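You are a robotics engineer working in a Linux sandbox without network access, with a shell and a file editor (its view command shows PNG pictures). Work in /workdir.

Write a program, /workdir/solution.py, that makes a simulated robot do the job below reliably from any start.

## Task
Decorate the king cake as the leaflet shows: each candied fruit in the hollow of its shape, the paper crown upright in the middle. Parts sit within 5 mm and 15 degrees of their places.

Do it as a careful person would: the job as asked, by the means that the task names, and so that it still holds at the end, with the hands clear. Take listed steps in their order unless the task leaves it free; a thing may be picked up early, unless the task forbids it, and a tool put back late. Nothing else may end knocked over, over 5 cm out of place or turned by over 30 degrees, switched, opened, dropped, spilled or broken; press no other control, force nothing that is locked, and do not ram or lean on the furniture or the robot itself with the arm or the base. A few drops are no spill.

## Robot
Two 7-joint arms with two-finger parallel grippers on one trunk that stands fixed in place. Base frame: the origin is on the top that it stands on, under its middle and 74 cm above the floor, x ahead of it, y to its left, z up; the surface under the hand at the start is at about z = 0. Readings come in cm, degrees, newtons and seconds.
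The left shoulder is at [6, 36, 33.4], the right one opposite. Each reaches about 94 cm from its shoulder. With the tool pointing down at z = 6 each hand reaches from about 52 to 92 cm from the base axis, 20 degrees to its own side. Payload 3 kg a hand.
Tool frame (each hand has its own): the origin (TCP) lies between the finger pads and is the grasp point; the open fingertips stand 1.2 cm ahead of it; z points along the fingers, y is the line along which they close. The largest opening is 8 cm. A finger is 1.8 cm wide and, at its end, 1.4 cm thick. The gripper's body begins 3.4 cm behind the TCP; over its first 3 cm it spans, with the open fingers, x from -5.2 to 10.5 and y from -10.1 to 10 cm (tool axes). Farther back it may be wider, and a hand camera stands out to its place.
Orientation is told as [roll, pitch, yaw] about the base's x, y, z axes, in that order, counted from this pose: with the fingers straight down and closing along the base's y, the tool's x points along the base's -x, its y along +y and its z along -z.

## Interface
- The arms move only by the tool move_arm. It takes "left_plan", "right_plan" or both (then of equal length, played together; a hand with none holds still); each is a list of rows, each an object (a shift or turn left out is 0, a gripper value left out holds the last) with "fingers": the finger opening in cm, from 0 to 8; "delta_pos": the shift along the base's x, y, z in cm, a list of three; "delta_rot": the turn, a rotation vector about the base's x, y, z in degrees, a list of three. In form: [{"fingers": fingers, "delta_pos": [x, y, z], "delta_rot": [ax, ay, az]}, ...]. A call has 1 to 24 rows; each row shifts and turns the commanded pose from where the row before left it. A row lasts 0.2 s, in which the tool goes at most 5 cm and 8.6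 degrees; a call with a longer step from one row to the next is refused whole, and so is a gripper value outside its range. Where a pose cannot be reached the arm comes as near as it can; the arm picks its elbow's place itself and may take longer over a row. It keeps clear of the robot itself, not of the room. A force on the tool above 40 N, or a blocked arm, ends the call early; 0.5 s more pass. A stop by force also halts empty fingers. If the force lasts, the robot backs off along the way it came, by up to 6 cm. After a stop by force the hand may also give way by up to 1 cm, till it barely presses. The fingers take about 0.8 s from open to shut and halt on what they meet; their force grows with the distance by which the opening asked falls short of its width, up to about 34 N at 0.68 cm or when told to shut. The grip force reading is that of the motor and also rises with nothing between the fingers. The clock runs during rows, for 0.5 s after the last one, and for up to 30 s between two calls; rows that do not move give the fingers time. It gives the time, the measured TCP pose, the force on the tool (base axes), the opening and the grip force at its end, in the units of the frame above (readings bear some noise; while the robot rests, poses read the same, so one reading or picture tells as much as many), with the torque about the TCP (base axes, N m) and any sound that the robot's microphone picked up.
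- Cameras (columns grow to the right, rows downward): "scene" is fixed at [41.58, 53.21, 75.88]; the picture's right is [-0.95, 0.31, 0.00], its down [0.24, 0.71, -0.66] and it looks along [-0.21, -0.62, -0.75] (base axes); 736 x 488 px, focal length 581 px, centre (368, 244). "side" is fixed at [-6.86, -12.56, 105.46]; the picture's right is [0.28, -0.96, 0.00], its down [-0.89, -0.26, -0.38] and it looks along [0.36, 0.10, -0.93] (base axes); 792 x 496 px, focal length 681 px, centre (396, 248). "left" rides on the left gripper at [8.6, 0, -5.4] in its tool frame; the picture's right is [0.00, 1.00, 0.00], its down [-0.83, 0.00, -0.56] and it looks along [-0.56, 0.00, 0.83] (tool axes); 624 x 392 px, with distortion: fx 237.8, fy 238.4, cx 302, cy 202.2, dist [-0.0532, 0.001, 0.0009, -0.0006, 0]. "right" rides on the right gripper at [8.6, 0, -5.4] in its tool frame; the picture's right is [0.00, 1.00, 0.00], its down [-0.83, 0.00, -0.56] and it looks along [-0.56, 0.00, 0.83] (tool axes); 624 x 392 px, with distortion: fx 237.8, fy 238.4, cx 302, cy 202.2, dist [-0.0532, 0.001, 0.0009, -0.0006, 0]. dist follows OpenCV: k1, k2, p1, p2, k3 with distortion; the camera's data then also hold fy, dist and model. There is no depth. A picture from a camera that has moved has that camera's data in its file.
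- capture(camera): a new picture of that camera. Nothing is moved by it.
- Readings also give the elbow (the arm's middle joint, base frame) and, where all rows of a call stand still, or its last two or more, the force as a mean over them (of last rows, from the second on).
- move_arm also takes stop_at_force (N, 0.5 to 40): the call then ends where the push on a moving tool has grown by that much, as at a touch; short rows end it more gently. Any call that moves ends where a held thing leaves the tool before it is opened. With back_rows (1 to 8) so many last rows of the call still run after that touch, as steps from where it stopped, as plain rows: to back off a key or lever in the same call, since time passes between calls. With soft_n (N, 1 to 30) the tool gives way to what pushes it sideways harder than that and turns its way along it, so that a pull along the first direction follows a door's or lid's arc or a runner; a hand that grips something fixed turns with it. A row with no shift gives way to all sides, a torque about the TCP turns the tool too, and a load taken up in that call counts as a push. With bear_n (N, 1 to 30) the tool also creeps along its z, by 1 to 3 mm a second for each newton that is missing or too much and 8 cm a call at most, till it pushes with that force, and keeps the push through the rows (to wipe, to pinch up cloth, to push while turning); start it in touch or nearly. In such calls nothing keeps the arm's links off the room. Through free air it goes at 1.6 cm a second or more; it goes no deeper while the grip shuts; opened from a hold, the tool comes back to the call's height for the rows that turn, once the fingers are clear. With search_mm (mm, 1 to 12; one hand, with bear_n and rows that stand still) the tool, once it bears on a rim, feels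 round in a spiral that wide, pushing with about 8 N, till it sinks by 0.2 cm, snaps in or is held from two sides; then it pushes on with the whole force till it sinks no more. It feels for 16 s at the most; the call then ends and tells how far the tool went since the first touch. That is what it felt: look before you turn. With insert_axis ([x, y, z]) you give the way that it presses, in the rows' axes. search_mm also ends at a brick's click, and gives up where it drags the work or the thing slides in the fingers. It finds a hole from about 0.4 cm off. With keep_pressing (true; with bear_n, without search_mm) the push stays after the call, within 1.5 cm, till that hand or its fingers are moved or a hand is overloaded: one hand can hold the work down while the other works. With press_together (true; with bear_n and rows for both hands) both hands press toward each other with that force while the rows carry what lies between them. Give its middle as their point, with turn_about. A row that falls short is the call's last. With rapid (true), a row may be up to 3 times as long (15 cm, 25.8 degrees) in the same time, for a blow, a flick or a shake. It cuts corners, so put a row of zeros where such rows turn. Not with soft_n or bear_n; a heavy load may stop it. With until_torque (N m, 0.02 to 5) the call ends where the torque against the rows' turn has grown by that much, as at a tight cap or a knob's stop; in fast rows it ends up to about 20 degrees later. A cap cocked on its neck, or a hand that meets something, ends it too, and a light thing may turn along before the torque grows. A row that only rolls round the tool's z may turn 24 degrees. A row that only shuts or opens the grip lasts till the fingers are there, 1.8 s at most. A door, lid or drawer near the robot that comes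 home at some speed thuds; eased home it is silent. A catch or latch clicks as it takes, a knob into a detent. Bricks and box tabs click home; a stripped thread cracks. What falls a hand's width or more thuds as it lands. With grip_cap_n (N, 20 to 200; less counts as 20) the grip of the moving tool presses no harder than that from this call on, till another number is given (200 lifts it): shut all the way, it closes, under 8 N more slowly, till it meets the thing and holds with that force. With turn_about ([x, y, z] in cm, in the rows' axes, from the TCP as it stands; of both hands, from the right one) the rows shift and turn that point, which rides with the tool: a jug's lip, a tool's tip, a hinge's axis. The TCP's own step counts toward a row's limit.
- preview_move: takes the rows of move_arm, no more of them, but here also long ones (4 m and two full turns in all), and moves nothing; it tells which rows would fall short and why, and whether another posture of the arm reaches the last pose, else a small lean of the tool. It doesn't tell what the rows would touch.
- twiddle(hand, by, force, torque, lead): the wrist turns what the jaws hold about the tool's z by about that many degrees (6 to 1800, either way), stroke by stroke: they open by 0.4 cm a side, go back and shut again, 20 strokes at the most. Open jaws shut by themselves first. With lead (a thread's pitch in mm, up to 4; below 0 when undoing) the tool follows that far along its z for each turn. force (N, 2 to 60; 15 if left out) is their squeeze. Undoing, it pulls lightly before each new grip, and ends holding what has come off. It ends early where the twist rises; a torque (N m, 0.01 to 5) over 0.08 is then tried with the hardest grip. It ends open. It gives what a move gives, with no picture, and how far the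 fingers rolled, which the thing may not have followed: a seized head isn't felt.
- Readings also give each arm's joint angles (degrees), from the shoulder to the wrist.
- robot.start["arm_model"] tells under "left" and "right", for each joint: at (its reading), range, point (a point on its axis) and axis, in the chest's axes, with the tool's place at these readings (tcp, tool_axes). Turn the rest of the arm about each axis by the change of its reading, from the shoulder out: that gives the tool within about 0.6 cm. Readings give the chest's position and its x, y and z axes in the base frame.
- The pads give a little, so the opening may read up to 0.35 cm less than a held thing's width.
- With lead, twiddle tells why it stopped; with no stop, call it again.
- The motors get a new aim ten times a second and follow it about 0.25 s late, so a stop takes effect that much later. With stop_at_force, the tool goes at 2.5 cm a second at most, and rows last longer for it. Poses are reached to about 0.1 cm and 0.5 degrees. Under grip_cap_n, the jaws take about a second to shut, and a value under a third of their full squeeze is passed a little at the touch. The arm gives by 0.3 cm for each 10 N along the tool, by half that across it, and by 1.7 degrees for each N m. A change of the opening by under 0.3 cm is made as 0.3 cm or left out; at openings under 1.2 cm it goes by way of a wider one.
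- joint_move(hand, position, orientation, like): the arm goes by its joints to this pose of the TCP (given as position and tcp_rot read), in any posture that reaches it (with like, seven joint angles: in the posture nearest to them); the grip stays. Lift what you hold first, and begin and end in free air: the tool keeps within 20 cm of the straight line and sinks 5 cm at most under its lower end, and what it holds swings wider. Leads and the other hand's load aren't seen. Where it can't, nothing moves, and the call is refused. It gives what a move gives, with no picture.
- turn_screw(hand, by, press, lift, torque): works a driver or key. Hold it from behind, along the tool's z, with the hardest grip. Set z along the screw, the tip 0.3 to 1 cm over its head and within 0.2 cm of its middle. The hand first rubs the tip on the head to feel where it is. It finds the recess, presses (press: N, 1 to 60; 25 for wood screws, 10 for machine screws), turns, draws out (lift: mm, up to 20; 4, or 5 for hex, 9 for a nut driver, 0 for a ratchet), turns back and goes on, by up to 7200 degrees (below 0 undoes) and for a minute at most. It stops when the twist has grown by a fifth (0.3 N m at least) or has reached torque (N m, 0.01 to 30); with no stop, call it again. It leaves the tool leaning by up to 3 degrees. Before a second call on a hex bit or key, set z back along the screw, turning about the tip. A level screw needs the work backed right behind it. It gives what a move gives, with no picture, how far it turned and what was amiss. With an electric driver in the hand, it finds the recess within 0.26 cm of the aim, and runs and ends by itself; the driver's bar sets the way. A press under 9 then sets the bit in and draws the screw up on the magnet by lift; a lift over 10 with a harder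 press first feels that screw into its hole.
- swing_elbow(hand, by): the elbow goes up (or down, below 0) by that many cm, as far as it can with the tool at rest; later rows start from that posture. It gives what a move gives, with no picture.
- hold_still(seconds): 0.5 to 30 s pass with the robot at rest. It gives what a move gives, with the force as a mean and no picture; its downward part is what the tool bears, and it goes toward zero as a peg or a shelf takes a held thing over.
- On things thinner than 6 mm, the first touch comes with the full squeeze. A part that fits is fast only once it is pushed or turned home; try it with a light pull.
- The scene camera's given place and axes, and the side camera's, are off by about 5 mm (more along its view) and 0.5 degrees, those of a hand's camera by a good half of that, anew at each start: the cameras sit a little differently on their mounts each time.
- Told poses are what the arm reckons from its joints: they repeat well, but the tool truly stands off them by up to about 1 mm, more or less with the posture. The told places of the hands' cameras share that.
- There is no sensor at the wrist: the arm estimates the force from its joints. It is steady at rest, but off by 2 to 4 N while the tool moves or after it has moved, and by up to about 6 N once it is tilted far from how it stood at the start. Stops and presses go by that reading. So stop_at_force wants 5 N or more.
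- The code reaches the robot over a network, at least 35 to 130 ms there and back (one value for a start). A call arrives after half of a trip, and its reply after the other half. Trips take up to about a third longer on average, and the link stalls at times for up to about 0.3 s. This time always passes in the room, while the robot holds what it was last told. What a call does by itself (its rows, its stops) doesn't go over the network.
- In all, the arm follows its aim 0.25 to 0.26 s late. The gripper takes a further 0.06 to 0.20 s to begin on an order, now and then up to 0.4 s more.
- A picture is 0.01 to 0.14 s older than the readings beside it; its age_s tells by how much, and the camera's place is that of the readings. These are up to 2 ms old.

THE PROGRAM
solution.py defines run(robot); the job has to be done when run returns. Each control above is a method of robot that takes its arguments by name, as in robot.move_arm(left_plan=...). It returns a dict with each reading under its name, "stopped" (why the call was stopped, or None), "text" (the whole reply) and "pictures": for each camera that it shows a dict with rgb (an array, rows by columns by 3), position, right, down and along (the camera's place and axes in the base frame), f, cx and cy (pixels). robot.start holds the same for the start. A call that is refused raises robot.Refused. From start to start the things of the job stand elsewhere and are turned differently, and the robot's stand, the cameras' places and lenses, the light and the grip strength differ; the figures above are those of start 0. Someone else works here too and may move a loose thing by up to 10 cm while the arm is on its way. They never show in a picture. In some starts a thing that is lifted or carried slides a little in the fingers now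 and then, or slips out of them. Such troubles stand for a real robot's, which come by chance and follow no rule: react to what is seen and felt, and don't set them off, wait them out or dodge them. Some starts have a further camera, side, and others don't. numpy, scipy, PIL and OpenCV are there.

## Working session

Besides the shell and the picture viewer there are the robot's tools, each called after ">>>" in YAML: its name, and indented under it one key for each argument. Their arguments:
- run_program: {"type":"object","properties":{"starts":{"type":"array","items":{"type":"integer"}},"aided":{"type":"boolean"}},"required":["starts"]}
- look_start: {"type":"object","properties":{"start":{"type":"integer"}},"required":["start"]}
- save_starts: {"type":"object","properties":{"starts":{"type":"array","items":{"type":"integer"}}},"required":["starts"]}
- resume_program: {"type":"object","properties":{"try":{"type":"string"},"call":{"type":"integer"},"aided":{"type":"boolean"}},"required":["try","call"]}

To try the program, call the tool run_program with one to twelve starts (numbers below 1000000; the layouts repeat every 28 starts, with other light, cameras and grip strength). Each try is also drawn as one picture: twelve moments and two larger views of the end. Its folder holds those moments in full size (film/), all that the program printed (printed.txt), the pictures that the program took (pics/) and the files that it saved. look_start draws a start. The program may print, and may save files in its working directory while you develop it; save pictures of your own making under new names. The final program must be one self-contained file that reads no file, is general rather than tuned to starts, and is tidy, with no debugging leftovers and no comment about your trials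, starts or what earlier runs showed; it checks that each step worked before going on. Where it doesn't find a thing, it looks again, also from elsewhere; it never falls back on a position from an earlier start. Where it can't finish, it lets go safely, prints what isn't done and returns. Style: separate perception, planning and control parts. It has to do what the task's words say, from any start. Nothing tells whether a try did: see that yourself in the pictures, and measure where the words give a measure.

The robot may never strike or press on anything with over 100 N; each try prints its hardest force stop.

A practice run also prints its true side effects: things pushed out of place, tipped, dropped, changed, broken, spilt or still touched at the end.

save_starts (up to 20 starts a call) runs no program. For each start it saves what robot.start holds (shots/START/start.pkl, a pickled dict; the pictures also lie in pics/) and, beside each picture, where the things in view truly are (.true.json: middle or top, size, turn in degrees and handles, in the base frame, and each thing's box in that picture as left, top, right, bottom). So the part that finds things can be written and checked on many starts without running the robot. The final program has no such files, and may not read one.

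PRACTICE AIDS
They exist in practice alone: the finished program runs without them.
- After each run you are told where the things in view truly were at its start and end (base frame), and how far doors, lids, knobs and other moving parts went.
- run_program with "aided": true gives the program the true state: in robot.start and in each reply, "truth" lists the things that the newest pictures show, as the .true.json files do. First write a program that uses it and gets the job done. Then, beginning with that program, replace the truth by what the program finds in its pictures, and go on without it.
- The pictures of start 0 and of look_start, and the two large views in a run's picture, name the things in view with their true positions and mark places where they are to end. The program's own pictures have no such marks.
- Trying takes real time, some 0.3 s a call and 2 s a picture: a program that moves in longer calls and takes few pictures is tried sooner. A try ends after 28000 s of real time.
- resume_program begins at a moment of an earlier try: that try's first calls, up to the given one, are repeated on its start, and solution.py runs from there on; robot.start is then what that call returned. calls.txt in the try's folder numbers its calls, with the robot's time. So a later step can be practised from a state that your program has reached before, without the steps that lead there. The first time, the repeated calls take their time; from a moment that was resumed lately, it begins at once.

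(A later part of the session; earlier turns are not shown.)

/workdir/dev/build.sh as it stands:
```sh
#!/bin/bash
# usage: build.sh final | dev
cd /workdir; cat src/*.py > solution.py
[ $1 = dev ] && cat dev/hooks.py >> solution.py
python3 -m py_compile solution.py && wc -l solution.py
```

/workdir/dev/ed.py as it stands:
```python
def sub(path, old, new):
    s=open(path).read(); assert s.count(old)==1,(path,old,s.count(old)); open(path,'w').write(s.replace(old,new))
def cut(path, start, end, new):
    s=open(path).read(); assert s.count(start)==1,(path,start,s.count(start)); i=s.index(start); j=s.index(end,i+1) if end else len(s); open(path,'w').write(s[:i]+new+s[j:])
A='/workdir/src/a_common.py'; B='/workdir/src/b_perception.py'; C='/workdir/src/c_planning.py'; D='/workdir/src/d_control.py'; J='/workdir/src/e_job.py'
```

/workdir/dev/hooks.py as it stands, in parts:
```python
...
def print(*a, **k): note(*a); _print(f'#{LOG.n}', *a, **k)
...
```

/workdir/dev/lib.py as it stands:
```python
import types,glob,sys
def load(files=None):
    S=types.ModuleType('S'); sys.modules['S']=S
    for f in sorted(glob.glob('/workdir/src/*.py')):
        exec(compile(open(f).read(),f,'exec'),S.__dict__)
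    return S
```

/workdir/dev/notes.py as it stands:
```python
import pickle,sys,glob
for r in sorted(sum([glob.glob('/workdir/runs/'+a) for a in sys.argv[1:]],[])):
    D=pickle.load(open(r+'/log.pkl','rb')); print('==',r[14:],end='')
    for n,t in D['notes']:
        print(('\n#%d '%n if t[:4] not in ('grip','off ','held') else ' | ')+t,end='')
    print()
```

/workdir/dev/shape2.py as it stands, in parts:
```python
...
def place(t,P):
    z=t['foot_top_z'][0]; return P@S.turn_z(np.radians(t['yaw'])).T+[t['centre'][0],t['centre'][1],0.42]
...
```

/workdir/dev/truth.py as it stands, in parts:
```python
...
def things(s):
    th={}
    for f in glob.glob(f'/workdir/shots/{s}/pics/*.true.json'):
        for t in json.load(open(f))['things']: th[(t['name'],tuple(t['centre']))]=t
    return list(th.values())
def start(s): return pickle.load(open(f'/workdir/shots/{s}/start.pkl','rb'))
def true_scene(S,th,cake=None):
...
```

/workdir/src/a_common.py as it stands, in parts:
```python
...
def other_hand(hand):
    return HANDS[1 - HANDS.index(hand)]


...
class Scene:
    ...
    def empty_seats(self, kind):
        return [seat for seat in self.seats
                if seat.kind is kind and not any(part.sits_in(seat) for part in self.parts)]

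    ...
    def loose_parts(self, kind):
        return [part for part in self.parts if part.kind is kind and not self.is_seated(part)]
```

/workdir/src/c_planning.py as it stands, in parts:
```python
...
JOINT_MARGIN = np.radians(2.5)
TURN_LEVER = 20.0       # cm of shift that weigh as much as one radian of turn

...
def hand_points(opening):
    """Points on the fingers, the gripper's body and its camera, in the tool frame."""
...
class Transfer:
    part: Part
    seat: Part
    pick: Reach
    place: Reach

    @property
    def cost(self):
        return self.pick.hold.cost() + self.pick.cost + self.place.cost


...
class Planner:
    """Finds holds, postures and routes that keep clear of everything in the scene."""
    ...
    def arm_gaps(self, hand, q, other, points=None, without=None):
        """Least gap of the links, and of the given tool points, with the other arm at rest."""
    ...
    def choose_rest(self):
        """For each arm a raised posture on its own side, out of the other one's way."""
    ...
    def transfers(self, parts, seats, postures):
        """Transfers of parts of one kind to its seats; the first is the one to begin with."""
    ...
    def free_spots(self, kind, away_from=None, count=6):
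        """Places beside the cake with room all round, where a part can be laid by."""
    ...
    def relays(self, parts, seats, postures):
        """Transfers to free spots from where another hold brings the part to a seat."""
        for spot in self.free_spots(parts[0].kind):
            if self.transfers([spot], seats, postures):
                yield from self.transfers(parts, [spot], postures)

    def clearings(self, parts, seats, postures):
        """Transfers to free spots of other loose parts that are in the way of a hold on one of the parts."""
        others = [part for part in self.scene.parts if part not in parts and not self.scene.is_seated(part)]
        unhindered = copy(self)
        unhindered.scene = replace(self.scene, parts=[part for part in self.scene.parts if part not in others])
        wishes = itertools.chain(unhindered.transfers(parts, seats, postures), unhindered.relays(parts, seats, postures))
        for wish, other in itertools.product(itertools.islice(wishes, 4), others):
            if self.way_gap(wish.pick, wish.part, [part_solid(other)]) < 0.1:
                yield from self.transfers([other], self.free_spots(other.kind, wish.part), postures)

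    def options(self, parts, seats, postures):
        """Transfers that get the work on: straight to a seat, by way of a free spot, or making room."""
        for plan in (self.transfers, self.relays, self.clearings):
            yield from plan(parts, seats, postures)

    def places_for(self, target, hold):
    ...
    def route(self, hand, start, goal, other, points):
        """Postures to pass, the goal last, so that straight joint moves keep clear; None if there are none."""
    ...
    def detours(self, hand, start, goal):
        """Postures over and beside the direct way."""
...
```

```bash
cd /workdir && cat > dev/e7.py <<'E'
from ed import *
sub(C,'''    place: Reach

''','''    place: Reach
    onward: float = 0.0     # the cost of the transfer that this one prepares

''')
sub(C,'''TURN_LEVER = 20.0 ''','''AWKWARD = 19.0          # a transfer that costs more is a last resort
TURN_LEVER = 20.0 ''')
sub(C,'''            if self.transfers([spot], seats, postures):
                yield from self.transfers(parts, [spot], postures)
''','''            for onward in self.transfers([spot], seats, postures)[:1]:
                yield from (replace(option, onward=onward.cost) for option in self.transfers(parts, [spot], postures))
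''')
sub(C,'''                yield from self.transfers([other], self.free_spots(other.kind, wish.part), postures)
''','''                spots = self.free_spots(other.kind, wish.part)
                yield from (replace(option, onward=wish.cost) for option in self.transfers([other], spots, postures))
''')
sub(C,'''        for plan in (self.transfers, self.relays, self.clearings):
            yield from plan(parts, seats, postures)
''','''        awkward = []
        for plan in (self.transfers, self.relays, self.clearings):
            for option in plan(parts, seats, postures):
                if max(option.cost, option.onward) < AWKWARD:
                    yield option
                else:
                    awkward.append(option)
        yield from sorted(awkward, key=lambda option: option.cost + option.onward)
''')
E
cd dev; python3 e7.py; cd ..; cat > dev/dbg1.py <<'E'
import sys; sys.path.insert(0,'dev')
import lib,truth,numpy as np
S=lib.load(); np.set_printoptions(precision=1,suppress=True,linewidth=200)
s=3; sc=truth.true_scene(S,truth.things(s),truth.CAKE.get(s)); P=S.Planner(truth.start(s),sc); P.choose_rest(); q=dict(P.rest); k=S.ORANGE
for t in P.transfers(sc.loose_parts(k),sc.empty_seats(k),q)[:4]:
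    h=t.pick.hold.hand; o=S.other_hand(h); pts=S.hand_points(t.pick.opening)
    print(t.pick.hold,t.part.foot,t.cost,np.degrees([q[h],t.pick.posture,t.place.posture]))
    for a,b in((q[h],t.pick.posture),(t.pick.posture,t.place.posture)):
        r=P.route(h,a,b,P.rest[o],pts); D=P.detours(h,a,b); g=P.arm_gaps(h,D,P.rest[o],pts)
        print('  ',r and len(r),'way',P.arm_gaps(h,np.linspace(a,b,14),P.rest[o],pts),'detours ok',(g>.9).sum(),len(g))
E
python3 dev/dbg1.py; export OMP_NUM_THREADS=1; (python3 dev/feas.py 3 > /tmp/f1 & python3 dev/feas.py 23 19 > /tmp/f2; wait; cat /tmp/f1 /tmp/f2)
```

```text
Hold(hand='left', lean_degrees=42, by_ends=False) [19.8 30.1  0.4] 25.339550693915996 [[-30.  -19.9  -0.  135.6   0.   64.3  90. ]
 [ 67.4 -64.6 -97.5 171.3 -51.4  78.4  63.6]
 [ 50.6  15.   -2.5 137.4  34.5  63.5  22.2]]
   1 way [3.  3.  3.  3.  3.  2.9 1.7 1.4 1.6 2.1 1.7 1.2 0.8 0.5] detours ok 76 117
   2 way [0.5 0.8 1.2 1.4 1.8 2.2 2.8 3.  3.  3.  3.  3.  3.  3. ] detours ok 79 117
Hold(hand='left', lean_degrees=42, by_ends=False) [19.8 30.1  0.4] 30.6098730826746 [[-30.  -19.9  -0.  135.6   0.   64.3  90. ]
 [ 67.4 -64.6 -97.5 171.3 -51.4  78.4  63.6]
 [134.5   9.1 -64.6 156.  -82.3  31.4 -32.1]]
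   1 way [3.  3.  3.  3.  3.  2.9 1.7 1.4 1.6 2.1 1.7 1.2 0.8 0.5] detours ok 76 117
   2 way [0.5 0.6 0.8 1.  1.1 1.3 1.5 1.6 1.8 2.  2.2 2.4 2.6 0.8] detours ok 74 111
Hold(hand='left', lean_degrees=10, by_ends=False) [ 33.8 -26.3   0.4] 3.733500764880863 [[-30.  -19.9  -0.  135.6   0.   64.3  90. ]
 [ 73.3  40.   -6.3  95.   -8.3  46.1 -80.8]
 [ 41.1   6.1  -0.1 151.  -22.3  26.6 -58.6]]
   None way [ 3.   3.   2.7  1.6  1.3  0.7  0.4  0.2 -0.6 -1.  -0.3  1.  -0.7  0.6] detours ok 57 118
   2 way [0.6 0.3 0.3 0.6 1.1 1.8 2.6 3.  3.  3.  3.  3.  3.  3. ] detours ok 66 119
Hold(hand='right', lean_degrees=20, by_ends=False) [ 33.8 -26.3   0.4] 4.218969418444861 [[-10.  -19.9  -0.  135.6  -0.   64.3  90. ]
 [ 18.3  -3.8   1.6 161.6  -2.5  42.2  -3. ]
 [ 55.9  29.4  -0.7 110.   -1.5  60.6  -3.8]]
   1 way [1.6 2.1 2.6 2.6 2.6 2.6 2.6 2.6 2.6 2.6 2.7 2.7 2.7 2.7] detours ok 85 120
   1 way [2.7 2.8 2.8 2.9 2.9 3.  3.  3.  2.8 2.7 2.7 2.8 3.  2.2] detours ok 96 120
3 x x x r+10:4 l+20:4a2 SPOT-fig l+30:6 l+42E:18 | l+30:6 l+10:2 r+0:1 | r+0:1 l+0:1a2 l+0:1 | l-10:2 l+30:5 l+42:7 | x x x r+30:14a2/2(f1.5) | 44s
23 l+42:11a2 l-20:4 r+20:5 | r-10:2a2 l+30:5a2 l+20:4 | l+42:9 l-20:3 r+10:2 | r+30:6 l-20:3a2 l+30:5 | r-20:33a3/3(f1.4) | 40s
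19 l+30:6a2 l+10:2 r+20:4 | r-10:3 l+20:3a2 l-10:3 | l+30:6 l+0:1 r+0:1 | l+20:5a2 l+0:2 l+20:3 | SPOT-pap r+42:11a2(f0.2) l+0:7a2(f1.5) | 20s
```

```bash
cd /workdir && python3 -m pyflakes <(cat src/*.py) 2>/dev/null; dev/build.sh dev
```

```text
2011 solution.py
```

>>> run_program:
  starts: [59,79,75,65,77,67]
  aided: true

```text
start 59: the program ran to its end; ended at 521 s after 334 calls; force stops 0; side effects: rei fig1 broken; picture: runs/021_start59/film.png
truly, at the start (base frame, cm): candied orange middle [19.8, 30.1, 1.2], turned 38.0 degrees; candied cherry middle [28.1, -26.6, 1.4], turned -11.0 degrees; candied pumpkin strip middle [27.5, 26.0, 1.1], turned 29.0 degrees; candied fig middle [39.2, -19.5, 1.8], turned -20.0 degrees; candied orange middle [33.8, -26.3, 1.2], turned 25.0 degrees; candied cherry middle [30.3, 34.1, 1.4], turned 40.0 degrees; candied pumpkin strip middle [27.5, -19.9, 1.1], turned 27.0 degrees; candied fig middle [21.6, 23.9, 1.8], turned 5.0 degrees; candied orange middle [32.7, 27.8, 1.2], turned 5.0 degrees; candied cherry middle [25.2, 31.9, 1.4], turned 19.0 degrees; candied pumpkin strip middle [39.7, -26.0, 1.1], turned -19.0 degrees; candied fig middle [33.5, -19.6, 1.8], turned 21.0 degrees; paper crown middle [9.2, -14.8, 2.0], turned -113.0 degrees; leaflet middle [61.4, -7.6, 13.3], turned -88.0 degrees; fruit dish middle [33.5, -22.9, 0.6], turned -86.0 degrees; king cake middle [33.7, 2.0, 2.8], turned -90.0 degrees
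truly, at the end (base frame, cm): candied orange middle [25.5, 1.9, 5.6], turned -15.0 degrees; candied cherry middle [40.8, -2.1, 5.8], turned 5.0 degrees; candied pumpkin strip middle [29.6, 9.1, 5.6], turned -60.0 degrees; candied fig middle [26.6, 6.0, 6.2], turned 18.0 degrees; candied orange middle [37.9, 9.1, 5.6], turned 59.0 degrees; candied cherry middle [33.5, 10.1, 5.8], turned 18.0 degrees; candied pumpkin strip middle [29.6, -5.2, 5.6], turned 60.0 degrees; candied fig middle [40.7, 6.1, 6.2], turned 14.0 degrees; candied orange middle [37.8, -5.1, 5.6], turned -59.0 degrees; candied cherry middle [26.6, -2.3, 5.8], turned -19.0 degrees; candied pumpkin strip middle [42.0, 2.0, 5.6], turned 0.0 degrees; candied fig middle [33.8, -6.3, 6.2], turned 43.0 degrees; paper crown middle [33.7, 1.9, 2.4], turned -135.0 degrees; cinnamon shaker middle [34.7, 55.5, 4.1], turned -90.0 degrees; silver sieve middle [34.2, 65.0, 1.2], turned -90.0 degrees; brown cap middle [25.2, 56.0, 0.8], turned 90.0 degrees
#110 examined orange True 0.12 0.31
#112 No hand can bring the orange to its place now.
#289 examined orange True 0.09 0.31
#291 No hand can bring the orange to its place now.
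#317 examined orange True 0.12 0.33
#324 Trying again: the orange is not where it was.
#327 No hand can bring the orange to its place now.
#333 examined orange True 0.14 0.32
#334 Not done: 1 x orange.
#334 pics 125 cpu 126 sim 521.3

start 79: the program ran to its end; ended at 487 s after 335 calls; force stops 0; side effects: none; picture: runs/021_start79/film.png
truly, at the start (base frame, cm): candied orange middle [22.0, 32.3, 1.2], turned -13.0 degrees; candied cherry middle [27.6, -33.6, 1.4], turned -3.0 degrees; candied pumpkin strip middle [23.8, 23.7, 1.1], turned -21.0 degrees; candied fig middle [37.7, -25.1, 1.8], turned -13.0 degrees; candied orange middle [33.3, -32.6, 1.2], turned 33.0 degrees; candied cherry middle [31.7, 26.8, 1.4], turned -10.0 degrees; candied pumpkin strip middle [26.1, -27.1, 1.1], turned 35.0 degrees; candied fig middle [18.4, 26.9, 1.8], turned -45.0 degrees; candied orange middle [28.4, 20.9, 1.2], turned -46.0 degrees; candied cherry middle [26.8, 29.3, 1.4], turned -31.0 degrees; candied pumpkin strip middle [39.0, -31.5, 1.1], turned -11.0 degrees; candied fig middle [32.0, -26.0, 1.8], turned 28.0 degrees; paper crown middle [3.1, -12.6, 2.0], turned -156.0 degrees; leaflet middle [57.4, 5.8, 13.3], turned -93.0 degrees; king cake middle [28.7, -3.0, 2.8], turned -90.0 degrees; fruit dish middle [32.4, -29.3, 0.6], turned -78.0 degrees
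truly, at the end (base frame, cm): candied orange middle [20.5, -3.1, 5.6], turned -1.0 degrees; candied cherry middle [35.8, -7.2, 5.8], turned 34.0 degrees; candied pumpkin strip middle [24.6, 4.1, 5.6], turned -60.0 degrees; candied fig middle [28.7, -11.3, 6.2], turned 10.0 degrees; candied orange middle [32.9, 4.0, 5.6], turned 60.0 degrees; candied cherry middle [21.8, -7.3, 5.8], turned -48.0 degrees; candied pumpkin strip middle [36.9, -3.0, 5.6], turned 0.0 degrees; candied fig middle [21.6, 1.1, 6.2], turned -75.0 degrees; candied orange middle [33.0, -10.3, 5.6], turned -63.0 degrees; candied cherry middle [28.7, 5.2, 5.8], turned -55.0 degrees; candied pumpkin strip middle [24.7, -10.1, 5.6], turned 61.0 degrees; candied fig middle [36.0, 1.0, 6.2], turned 59.0 degrees; paper crown middle [28.7, -2.8, 2.4], turned -64.0 degrees; leaflet middle [52.1, 74.0, 13.3], turned -90.0 degrees; cinnamon shaker middle [29.7, 50.5, 4.1], turned -90.0 degrees; silver sieve middle [29.2, 60.0, 1.2], turned -90.0 degrees
#71 examined orange True 0.17 0.05
#275 Trying again: the right arm has no clear route.
#276 Trying again: the right arm has no clear route.
#277 Trying again: the right arm has no clear route.
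#278 Trying again: the right arm has no clear route.
#279 Trying again: the right arm has no clear route.
#279 Trying again: the paper crown could not be set down.
#335 The cake is decorated.
#335 pics 127 cpu 112 sim 487.2

start 75: the program ran to its end; ended at 424 s after 279 calls; force stops 0; side effects: none; picture: runs/021_start75/film.png
truly, at the start (base frame, cm): candied orange middle [28.8, 39.1, 1.2], turned 15.0 degrees; candied cherry middle [21.4, -19.9, 1.4], turned -19.0 degrees; candied pumpkin strip middle [34.3, 32.3, 1.1], turned 6.0 degrees; candied fig middle [33.4, -14.4, 1.8], turned -28.0 degrees; candied orange middle [27.1, -20.4, 1.2], turned 17.0 degrees; candied cherry middle [40.0, 38.7, 1.4], turned 17.0 degrees; candied pumpkin strip middle [21.7, -13.2, 1.1], turned 20.0 degrees; candied fig middle [28.0, 32.7, 1.8], turned -18.0 degrees; candied orange middle [39.8, 31.9, 1.2], turned -18.0 degrees; candied cherry middle [34.4, 38.7, 1.4], turned -4.0 degrees; candied pumpkin strip middle [32.9, -20.9, 1.1], turned -27.0 degrees; candied fig middle [27.7, -13.7, 1.8], turned 13.0 degrees; paper crown middle [8.1, -21.5, 2.0], turned -23.0 degrees; leaflet middle [57.4, 6.3, 13.3], turned -92.0 degrees; fruit dish middle [27.2, -17.0, 0.6], turned -94.0 degrees; king cake middle [28.7, 7.0, 2.8], turned -90.0 degrees
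truly, at the end (base frame, cm): candied orange middle [28.8, 39.1, 1.2], turned 15.0 degrees; candied cherry middle [21.7, 2.9, 5.8], turned -34.0 degrees; candied pumpkin strip middle [24.7, 14.1, 5.6], turned -60.0 degrees; candied fig middle [28.8, -1.2, 6.2], turned -6.0 degrees; candied orange middle [32.9, -0.2, 5.6], turned 120.0 degrees; candied cherry middle [28.7, 15.1, 5.8], turned -31.0 degrees; candied pumpkin strip middle [24.6, -0.2, 5.6], turned 60.0 degrees; candied fig middle [21.7, 11.0, 6.2], turned 20.0 degrees; candied orange middle [20.6, 6.9, 5.6], turned 0.0 degrees; candied cherry middle [35.9, 2.9, 5.8], turned 58.0 degrees; candied pumpkin strip middle [36.9, 7.0, 5.6], turned 0.0 degrees; candied fig middle [35.9, 11.1, 6.2], turned 88.0 degrees; paper crown middle [28.7, 6.9, 2.4], turned -66.0 degrees; cinnamon shaker middle [29.7, 60.5, 4.1], turned -90.0 degrees; leaflet middle [52.0, 84.0, 13.3], turned -90.0 degrees; silver sieve middle [29.2, 70.0, 1.2], turned -90.0 degrees
#64 Trying again: the right hand has no place to look from.
#65 No hand can bring the orange to its place now.
#239 Trying again: the right hand has no place to look from.
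#239 No hand can bring the orange to its place now.
#277 Trying again: the right hand has no place to look from.
#277 No hand can bring the orange to its place now.
#279 Not done: 1 x orange.
#279 pics 107 cpu 129 sim 424.0

start 65: the program ran to its end; ended at 361 s after 286 calls; force stops 0; side effects: none; picture: runs/021_start65/film.png
truly, at the start (base frame, cm): candied orange middle [28.4, -7.9, 1.2], turned 9.0 degrees; candied cherry middle [26.7, -71.6, 1.4], turned 3.0 degrees; candied pumpkin strip middle [33.3, -15.1, 1.1], turned 1.0 degrees; candied fig middle [35.8, -62.1, 1.8], turned -7.0 degrees; candied orange middle [32.2, -70.0, 1.2], turned 38.0 degrees; candied cherry middle [39.5, -9.3, 1.4], turned 12.0 degrees; candied pumpkin strip middle [24.5, -65.2, 1.1], turned 41.0 degrees; candied fig middle [27.1, -14.2, 1.8], turned -23.0 degrees; candied orange middle [38.7, -16.0, 1.2], turned -23.0 degrees; candied cherry middle [34.0, -8.8, 1.4], turned -9.0 degrees; candied pumpkin strip middle [37.8, -68.3, 1.1], turned -5.0 degrees; candied fig middle [30.3, -63.5, 1.8], turned 34.0 degrees; paper crown middle [14.9, -84.7, 2.0], turned 12.0 degrees; cinnamon shaker middle [34.7, 15.5, 4.1], turned -90.0 degrees; fruit dish middle [33.5, -11.9, 0.6], turned -98.0 degrees; leaflet middle [60.4, -33.7, 13.3], turned -93.0 degrees
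truly, at the end (base frame, cm): candied orange middle [25.4, -38.0, 5.6], turned -1.0 degrees; candied cherry middle [26.5, -42.1, 5.8], turned 30.0 degrees; candied pumpkin strip middle [29.6, -45.2, 5.6], turned 60.0 degrees; candied fig middle [33.6, -46.2, 6.2], turned 15.0 degrees; candied orange middle [37.8, -45.1, 5.6], turned 119.0 degrees; candied cherry middle [33.7, -29.8, 5.8], turned 11.0 degrees; candied pumpkin strip middle [29.5, -30.9, 5.6], turned 120.0 degrees; candied fig middle [26.4, -34.0, 6.2], turned -8.0 degrees; candied orange middle [37.8, -30.8, 5.6], turned -113.0 degrees; candied cherry middle [40.6, -42.1, 5.8], turned -60.0 degrees; candied pumpkin strip middle [41.8, -38.0, 5.6], turned 0.0 degrees; candied fig middle [40.7, -33.9, 6.2], turned 87.0 degrees; paper crown middle [33.4, -38.0, 2.4], turned -22.0 degrees; leaflet middle [57.1, 39.0, 13.3], turned -90.0 degrees; cinnamon shaker middle [34.7, 15.5, 4.1], turned -90.0 degrees; silver sieve middle [34.2, 25.0, 1.2], turned -90.0 degrees
#43 Trying again: the orange is not where it was.
#286 The cake is decorated.
#286 pics 111 cpu 41 sim 360.6

start 77: the program ran to its end; ended at 348 s after 273 calls; force stops 0; side effects: none; picture: runs/021_start77/film.png
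truly, at the start (base frame, cm): candied orange middle [29.3, -13.6, 1.2], turned 2.0 degrees; candied cherry middle [23.8, -76.9, 1.4], turned -7.0 degrees; candied pumpkin strip middle [33.2, -21.4, 1.1], turned -7.0 degrees; candied fig middle [34.4, -69.0, 1.8], turned -16.0 degrees; candied orange middle [29.5, -76.2, 1.2], turned 29.0 degrees; candied cherry middle [40.2, -16.5, 1.4], turned 4.0 degrees; candied pumpkin strip middle [22.7, -70.2, 1.1], turned 32.0 degrees; candied fig middle [27.2, -19.7, 1.8], turned -31.0 degrees; candied orange middle [38.4, -23.0, 1.2], turned -31.0 degrees; candied cherry middle [34.7, -15.3, 1.4], turned -17.0 degrees; candied pumpkin strip middle [35.3, -75.4, 1.1], turned -15.0 degrees; candied fig middle [28.7, -69.5, 1.8], turned 25.0 degrees; paper crown middle [12.1, -80.4, 2.0], turned -6.0 degrees; cinnamon shaker middle [34.7, 5.5, 4.1], turned -90.0 degrees; fruit dish middle [33.9, -18.3, 0.6], turned -106.0 degrees; fruit dish middle [28.9, -72.8, 0.6], turned -82.0 degrees
truly, at the end (base frame, cm): candied orange middle [25.5, -48.0, 5.6], turned -1.0 degrees; candied cherry middle [26.8, -52.2, 5.8], turned 2.0 degrees; candied pumpkin strip middle [29.5, -40.8, 5.6], turned -60.0 degrees; candied fig middle [40.8, -43.8, 6.2], turned 43.0 degrees; candied orange middle [37.8, -40.9, 5.6], turned 61.0 degrees; candied cherry middle [40.8, -52.2, 5.8], turned -48.0 degrees; candied pumpkin strip middle [29.7, -55.1, 5.6], turned 60.0 degrees; candied orange middle [37.8, -55.0, 5.6], turned -60.0 degrees; candied cherry middle [33.8, -39.8, 5.8], turned -62.0 degrees; candied pumpkin strip middle [41.8, -47.9, 5.6], turned 0.0 degrees; candied fig middle [33.6, -56.1, 6.2], turned 48.0 degrees; paper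 crown middle [34.1, -48.1, 2.4], turned 46.0 degrees; leaflet middle [57.1, 29.0, 13.3], turned -90.0 degrees; shaker caddy middle [29.2, 29.0, 1.9], turned -90.0 degrees; silver sieve middle [34.2, 15.0, 1.2], turned -90.0 degrees; sugar shaker middle [34.7, 52.5, 4.1], turned -90.0 degrees
#250 Trying again: the paper crown has slipped out of the fingers.
#273 The cake is decorated.
#273 pics 110 cpu 33 sim 347.8

start 67: the program ran to its end; ended at 513 s after 308 calls; force stops 0; side effects: none; picture: runs/021_start67/film.png
truly, at the start (base frame, cm): candied orange middle [30.3, -9.8, 1.2], turned 45.0 degrees; candied cherry middle [16.6, -65.7, 1.4], turned -38.0 degrees; candied pumpkin strip middle [38.5, -12.8, 1.1], turned 37.0 degrees; candied fig middle [29.8, -64.6, 1.8], turned -48.0 degrees; candied orange middle [21.9, -68.1, 1.2], turned -3.0 degrees; candied cherry middle [40.1, -4.4, 1.4], turned 48.0 degrees; candied pumpkin strip middle [19.2, -59.5, 1.1], turned 0.0 degrees; candied fig middle [32.9, -15.7, 1.8], turned 13.0 degrees; candied orange middle [43.4, -10.3, 1.2], turned 13.0 degrees; candied cherry middle [35.3, -7.3, 1.4], turned 27.0 degrees; candied pumpkin strip middle [27.2, -70.5, 1.1], turned -47.0 degrees; candied fig middle [24.7, -62.0, 1.8], turned -7.0 degrees; paper crown middle [54.8, -73.2, 2.0], turned 37.0 degrees; fruit dish middle [23.1, -65.0, 0.6], turned -114.0 degrees; fruit dish middle [36.8, -10.1, 0.6], turned -62.0 degrees; cinnamon shaker middle [34.7, 15.5, 4.1], turned -90.0 degrees
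truly, at the end (base frame, cm): candied orange middle [37.8, -30.9, 5.6], turned 55.0 degrees; candied cherry middle [26.7, -42.2, 5.8], turned 14.0 degrees; candied pumpkin strip middle [42.0, -38.1, 5.6], turned 0.0 degrees; candied fig middle [26.5, -34.1, 6.2], turned 57.0 degrees; candied orange middle [25.5, -38.1, 5.6], turned -1.0 degrees; candied cherry middle [40.9, -42.2, 5.8], turned -4.0 degrees; candied pumpkin strip middle [29.6, -45.2, 5.6], turned 60.0 degrees; candied fig middle [40.8, -34.1, 6.2], turned 40.0 degrees; candied orange middle [37.9, -45.1, 5.6], turned -60.0 degrees; candied cherry middle [33.7, -29.8, 5.8], turned 26.0 degrees; candied pumpkin strip middle [29.7, -30.9, 5.6], turned -61.0 degrees; candied fig middle [33.6, -46.2, 6.2], turned 61.0 degrees; paper crown middle [33.7, -38.0, 2.4], turned 68.0 degrees; leaflet middle [57.1, 39.0, 13.3], turned -90.0 degrees; silver sieve middle [34.2, 25.0, 1.2], turned -90.0 degrees; cinnamon shaker middle [34.7, 15.5, 4.1], turned -90.0 degrees
#76 examined orange True 0.03 0.01
#86 Trying again: the orange is not where it was.
#274 examined paper crown True 4.95 0.0
#278 No hand can bring the paper crown to its place now.
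#283 examined paper crown False 4.95 0.0
#308 The cake is decorated.
#308 pics 117 cpu 99 sim 513.2
```

```bash
cd /workdir && python3 dev/notes.py 021_start59 021_start79 021_start75 021_start77 021_start67| grep -v 'pics\|decorated' | cut -c1-130; python3 dev/refusals.py '021*' | cut -c1-220 | head
```

```text
== 021_start59
#32 cake [33.69  1.94] 0.5 dishes 2 leaflet 1 edges [ 39.31 -59.94  45.06] parts 13 ['left', 'right']
#32 orange r-10 c4 [ 33.82 -26.31] | grip 1.85 8.5N | off [ 0.03 -0.03  0.  ] 2
#50 orange l+20 c4 [32.68 27.8 ] | grip 1.84 10.3N | held [-0.1  -0.   -0.14] | held [0.09 0.   0.13] | off [0.04 0.1  0.  ] 0
#70 fig>spot l+42 c6 [21.53 23.91] | grip 2.58 8.0N | held [ 0.09 -0.    0.13] | off [0.   0.09 0.  ] 0
#88 orange l+42E c18 [19.79 30.21] | grip 3.35 4.0N
#110 examined orange True 0.12 0.31 | off [0.05 0.11 0.  ] 18
#110 no transfer
#112 no transfer
#112 No hand can bring the orange to its place now.
#112 pumpki l+10 c2 [ 27.39 -19.9 ] | grip 1.39 13.7N | off [-0.04  0.06  0.  ] 0
#130 pumpki l+30 c6 [27.51 26.09] | grip 1.41 14.7N | off [0.11 0.04 0.  ] 0
#148 pumpki r+0 c1 [ 39.63 -25.99] | grip 1.39 14.2N | off [-0.03  0.    0.  ] 0
#167 fig r+0 c1 [ 39.18 -19.5 ] | grip 2.21 5.6N | off [ 0.13 -0.17  0.  ] 0
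#189 fig l+0 c1 [ 33.46 -19.71] | grip 2.5 10.0N | off [ 0.17 -0.23  0.  ] 0
#211 fig l+0 c1 [43.67 22.03] | grip 2.58 9.5N | off [0.   0.03 0.  ] 0
#229 cherry l-10 c3 [ 28.12 -26.6 ] | grip 1.96 8.7N | off [ 0.03 -0.03  0.  ] 0
#246 cherry l+30 c5 [30.28 34.29] | grip 1.94 10.1N | off [0. 0. 0.] 0
#264 cherry l+42 c7 [25.18 31.95] | grip 1.94 8.1N | off [-0.03  0.07  0.  ] 0
#289 examined orange True 0.09 0.31
#289 no transfer
#291 no transfer
#291 No hand can bring the orange to its place now.
#291 paper  r+30 c14 [  9.12 -14.97] | grip 5.36 5.3N | off [-0.11 -0.04 -0.  ] 0
#317 examined orange True 0.12 0.33
#317 orange>spot r+42 c7 [ 11.6  -15.44]
#324 Trying again: the orange is not where it was.
#324 no transfer
#327 no transfer
#327 No hand can bring the orange to its place now.
#333 examined orange True 0.14 0.32
#334 Not done: 1 x orange.
== 021_start67
#37 cake [ 33.8  -38.02] 0.2 dishes 2 leaflet 1 edges [ 39.2  -59.98  55.02] parts 13 ['left', 'right']
#37 orange r+30 c8 [ 21.89 -68.12] | grip 1.87 8.6N | off [0.02 0.05 0.  ] 2
#55 orange r-10 c3 [ 43.49 -10.18] | grip 1.84 12.1N
#76 examined orange True 0.03 0.01 | off [ 0.03 -0.01  0.  ] 1
#76 orange l+0 c1 [30.43 -9.72]
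#86 Trying again: the orange is not where it was.
#86 orange l+0 c4 [ 32.36 -12.1 ] | grip 1.87 8.5N | off [-0.03  0.    0.  ] 5
#104 pumpki r+30 c7 [ 27.31 -70.46] | grip 1.4 13.2N | off [0.07 0.03 0.  ] 0
#124 pumpki r+30 c10 [ 19.28 -59.45] | grip 1.4 12.7N | off [-0.04  0.    0.  ] 0
#142 pumpki r+0 c1 [ 38.6 -12.8] | grip 1.4 12.9N | off [-0.03  0.03  0.  ] 2
#160 fig r+30 c6 [ 29.92 -64.48] | grip 2.59 9.4N | held [-0.11 -0.   -0.15] | held None | off [-0.08 -0.04  0.  ] 0
#178 fig r-20 c3 [ 24.76 -61.97] | grip 2.63 6.3N | off [ 0.05 -0.16  0.  ] 0
#196 fig l+0 c1 [ 33.02 -15.57] | grip 2.63 5.7N | held [-0.09  0.   -0.15] | held [0.12 0.   0.2 ] | off [ 0.  -0.1  0. ] 0
#215 cherry l+10 c2 [35.43 -7.28] | grip 1.91 8.7N | off [0.   0.14 0.  ] 0
#232 cherry r+30 c5 [ 16.62 -65.64] | grip 1.91 10.8N | off [-0.03  0.    0.  ] 0
#251 cherry r+0 c1 [40.07 -4.32] | grip 1.94 9.8N | off [-0.01  0.04  0.  ] 0
#274 examined paper crown True 4.95 0.0
#274 no transfer
#278 no transfer
#278 No hand can bring the paper crown to its place now.
#283 examined paper crown False 4.95 0.0
#286 paper  r+20 c9 [ 54.9  -73.19] | grip 5.36 3.3N | off [-0.07  0.04  0.  ] 0
== 021_start75
#26 cake [28.75  6.96] 0.2 dishes 2 leaflet 1 edges [ 39.25 -59.96  53.04] parts 13 ['right']
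#26 orange r+20 c5 [ 27.18 -20.35] | grip 1.88 7.2N | off [-0.08  0.08  0.  ] 4
#44 orange r+10 c4 [39.79 31.89] | grip 1.86 8.1N | off [-0.03  0.    0.  ] 2
#64 no transfer
#64 Trying again: the right hand has no place to look from.
#65 no transfer
#65 No hand can bring the orange to its place now.
#65 pumpki r+10 c3 [ 32.96 -20.89] | grip 1.41 9.8N | off [0.   0.04 0.  ] 0
#83 pumpki r-20 c3 [ 21.72 -13.11] | grip 1.43 8.0N | held [ 0.3  -0.    0.36] | off [-0.02  0.    0.  ] 0
#101 pumpki r-20 c5 [34.28 32.33] | grip 1.41 8.7N | off [0.   0.02 0.  ] 0
#122 fig r+10 c2 [ 27.79 -13.69] | grip 2.58 9.3N | off [ 0.23 -0.24  0.  ] 0
#140 fig r+42 c10 [28.04 32.75] | grip 2.64 6.5N | off [0.03 0.03 0.  ] 0
#160 fig r+0 c1 [ 33.37 -14.39] | grip 2.6 6.8N | off [ 0.08 -0.08  0.  ] 0
#179 cherry r+30 c5 [ 21.33 -19.92] | grip 1.98 6.7N | off [0.   0.05 0.  ] 0
#196 cherry r-20 c5 [39.97 38.68] | grip 1.96 7.3N | off [0.   0.05 0.  ] 0
#216 cherry r+30 c7 [34.4 38.7] | grip 1.94 7.9N | off [-0.06  0.    0.  ] 0
#239 no transfer
#239 Trying again: the right hand has no place to look from.
#239 no transfer
#239 No hand can bring the orange to its place now.
#239 paper >spot r+42 c10 [  8.   -21.43] | grip 5.38 4.1N | off [0.05 0.08 0.  ] 0
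#257 paper  r+20 c9 [ 28.8  -17.96] | grip 5.36 3.6N | off [-0.07  0.    0.  ] 0
#277 no transfer
#277 Trying again: the right hand has no place to look from.
#277 no transfer
#277 No hand can bring the orange to its place now.
#279 Not done: 1 x orange.
== 021_start77
#23 cake [ 33.77 -48.02] 0.1 dishes 2 leaflet 1 edges [ 39.23 -59.98  54.02] parts 13 ['right']
#23 orange r+0 c3 [ 29.49 -76.18] | grip 1.87 7.6N | off [0.03 0.11 0.  ] 5
#41 orange r+0 c2 [ 38.46 -22.94] | grip 1.87 8.4N | off [-0.04  0.04  0.  ] 2
#59 orange r+30 c6 [ 29.36 -13.5 ] | grip 1.87 7.6N | off [0.06 0.08 0.  ] 0
#77 pumpki r+0 c1 [ 35.32 -75.46] | grip 1.4 10.1N | off [0.   0.06 0.  ] 0
#95 pumpki r+10 c4 [ 22.73 -70.1 ] | grip 1.4 9.0N | off [-0.04 -0.03  0.  ] 0
#113 pumpki r+30 c5 [ 33.28 -21.46] | grip 1.4 11.9N | off [-0.03 -0.03  0.  ] 0
#131 fig r+0 c1 [ 34.41 -69.03] | grip 2.61 8.0N | held None | off [-0.15  0.19  0.  ] 0
#149 fig r+0 c2 [ 28.67 -69.53] | grip 2.65 6.0N | off [-0.07  0.01  0.  ] 0
#167 fig r+42 c7 [ 27.25 -19.7 ] | grip 2.61 7.0N | off [-0.08  0.03  0.  ] 0
#185 cherry r-20 c4 [ 23.66 -76.87] | grip 1.99 6.5N | off [0.02 0.02 0.  ] 0
#202 cherry r+0 c1 [ 40.31 -16.48] | grip 1.95 8.2N | off [-0.04  0.06  0.  ] 0
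#220 cherry r-20 c3 [ 34.77 -15.15] | grip 1.95 9.1N | held [-0.1  -0.   -0.12] | off [-0.02  0.07  0.  ] 0
#240 paper  r-10 c9 [ 11.94 -80.46] | grip 4.88 21.7N | held None
#250 Trying again: the paper crown has slipped out of the fingers.
#252 paper  r-10 c9 [ 11.96 -80.72] | grip 5.34 1.9N | held [-0.12 -0.   -0.13] | off [ 0.17 -0.03  0.  ] 0
== 021_start79
#31 cake [28.78 -3.12] 0.1 dishes 2 leaflet 1 edges [ 39.22 -59.88  52.12] parts 11 ['left', 'right']
#31 orange r-20 c6 [ 33.34 -32.71] | grip 1.88 8.4N | off [-0.04  0.03  0.  ] 3
#49 orange l-20 c4 [28.53 20.81] | grip 1.85 9.3N
#71 examined orange True 0.17 0.05 | off [ 0.1  -0.14  0.  ] 3
#71 orange l+42 c11 [22.04 32.27] | grip 1.85 10.5N | off [0.03 0.07 0.  ] 2
#89 pumpki l+30 c5 [23.79 23.7 ] | grip 1.43 11.9N | off [ 0.07 -0.03  0.  ] 0
#107 pumpki l+20 c4 [ 26.14 -27.08] | grip 1.43 11.8N | off [0.   0.04 0.  ] 0
#125 pumpki r-10 c2 [ 38.96 -31.54] | grip 1.4 9.9N | off [-0.06  0.06  0.  ] 2
#145 fig r-10 c2 [ 37.8  -25.23] | grip 2.49 9.8N | off [ 0.16 -0.15  0.  ] 0
#165 fig l+10 c2 [ 32.08 -26.  ] | grip 2.52 14.4N | off [ 0.21 -0.21  0.  ] 0
#187 fig l+42 c9 [18.52 26.93] | grip 2.6 6.9N | off [-0.03  0.1   0.  ] 0
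#205 cherry l-20 c3 [31.76 26.75] | grip 1.96 5.7N | held [-0.09  0.   -0.12] | off [-0.04 -0.01  0.  ] 0
#222 cherry l+30 c5 [26.89 29.29] | grip 1.93 7.0N | off [0. 0. 0.] 0
#240 cherry r+30 c6 [ 27.43 -33.69] | grip 1.96 6.8N | off [-0.07  0.04  0.  ] 0
#261 paper  r-20 c35 [  3.61 -13.11] | grip 5.4 5.6N | held [-0.13 -0.   -0.13]
#275 Trying again: the right arm has no clear route.
#276 Trying again: the right arm has no clear route.
#277 Trying again: the right arm has no clear route.
#278 Trying again: the right arm has no clear route.
#279 Trying again: the right arm has no clear route.
#279 Trying again: the paper crown could not be set down.
#287 paper >spot r+42 c27 [  3.19 -12.64] | grip 5.38 3.0N | held None | held None | off [ 0.06 -0.05  0.  ] 0
#312 paper  l-20 c10 [ 28.84 -28.17] | grip 5.32 5.9N | held [-0.23 -0.   -0.24] | off [0.08 0.01 0.  ] 0
021_start59 266 miss 0.0 dq 10 l [ 41.  11.   2. 139.  -1.  61.  -0.] -> [ 12.  -3.  -4. 164.   6.  61.   3.] tcp [34. 10. 12.] [25. 32. 11.] gap 32.3 [0, 14, 12] pole 19.0 base 35.0 fold 2.6
021_start65 44 miss 0.1 dq 11 r [-54.  11.   0. 126.   3.  67.   4.] -> [ -2.   0.  -3. 133.  11.  71.  14.] tcp [ 34. -73.  18.] [ 47. -36.  22.] gap 45.7 [19, 0, 1] pole 21.1 base 51.8 fold 6.3
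021_start65 63 miss 0.0 dq 16 r [ 30. -19. -40. 171. -18.  55.   9.] -> [-55.   2.  -0. 159.  -0.  19.  94.] tcp [ 26. -38.  12.] [ 28. -67.  11.] gap 45.7 [6, 0, 1] pole 20.6 base 51.8 fold 1.3
021_start65 110 miss 0.1 dq 16 r [-44.  10.  -1. 146.   0.  24. -40.] -> [ -3.  -2.  -0. 163.  -0.  18.  -3.] tcp [ 38. -68.  11.] [ 42. -38.  11.] gap 45.7 [19, 0, 1] pole 21.2 base 51.8 fold 3.1
021_start65 173 miss 0.1 dq 8 r [-22. -11.   2. 169.  -6.  31. -14.] -> [-49.  -1.  -0. 162.  -0.  19.  41.] tcp [ 34. -46.  12.] [ 30. -64.  11.] gap 46.3 [0, 0, 1] pole 22.5 base 52.3 fold 2.1
021_start65 226 miss 0.1 dq 13 r [-17. -12.   1. 169.  -0.  53.  -1.] -> [ 44.   2.  -0. 158.  -0.  20.  -1.] tcp [ 27. -42.  12.] [34. -9. 11.] gap 30.8 [19, 12, 1] pole 17.8 base 34.3 fold 2.3
021_start65 235 miss 0.1 dq 12 r [ 30.   2.  14. 158.  -2.  20.   1.] -> [-10.  -2.  -0. 165.  -0.  18.  -3.] tcp [34. -9. 11.] [ 41. -42.  11.] gap 31.0 [0, 12, 1] pole 17.8 base 34.2 fold 2.9
021_start67 153 miss 0.0 dq 14 r [  31.    3.    4.  156.   -1.   20. -181.] -> [  -3.   -1.   -0.  163.   -0.   18. -183.] tcp [ 38. -13.  11.] [ 42. -38.  11.] gap 34.8 [0, 12, 1] pole 20.6 base 39.7 fold 3.1
021_start67 180 miss 0.1 dq 10 r [ 16. -15.  -3. 172. -16.  52. -11.] -> [ -50.   -1.   -8.  159.   16.   41. -162.] tcp [ 27. -34.  12.] [ 25. -62.  11.] gap 45.0 [0, 12, 1] pole 20.6 base 50.4 fold 1.5
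021_start67 262 miss 0.1 dq 10 r [ 39.  11.   3. 144.  -2.  25. -91.] -> [-10.  -2.  -0. 164.  -0.  18. -93.] tcp [40. -4. 11.] [ 41. -42.  11.] gap 27.3 [0, 14, 16] pole 20.6 base 34.2 fold 3.0
```

```bash
cd /workdir && ls && wc -l src/*.py solution.py && ls dev && ls runs | tail -20
```

```text
__pycache__
dev
pics
runs
shots
solution.py
src
start0
   278 src/a_common.py
   519 src/b_perception.py
   648 src/c_planning.py
   124 src/d_control.py
   379 src/e_job.py
  2011 solution.py
  3959 total
__pycache__
body.py
build.sh
cam.py
cases.py
data.py
dbg1.py
dbg2.py
e1.py
e2.py
e3.py
e4.py
e5.py
e6.py
e7.py
ed.py
f1.txt
f2.txt
feas.py
gexp.py
grips.py
gx.py
hooks.py
jexp.py
kin.py
lib.py
m1.png
m2.png
mont.py
notes.py
refusals.py
replay.py
replay2.py
scores.py
shape.pkl
shape.py
shape2.pkl
shape2.py
showlog.py
state.py
summ.py
t.png
tile.py
top.py
truth.py
xp.py
z.png
013_start0
013_start1
013_start18
013_start9
014_start28
014_start31
014_start37
014_start49
015_start37
016_start37
017_start37
018_start28
019_start31
020_start31
021_start59
021_start65
021_start67
021_start75
021_start77
021_start79
```

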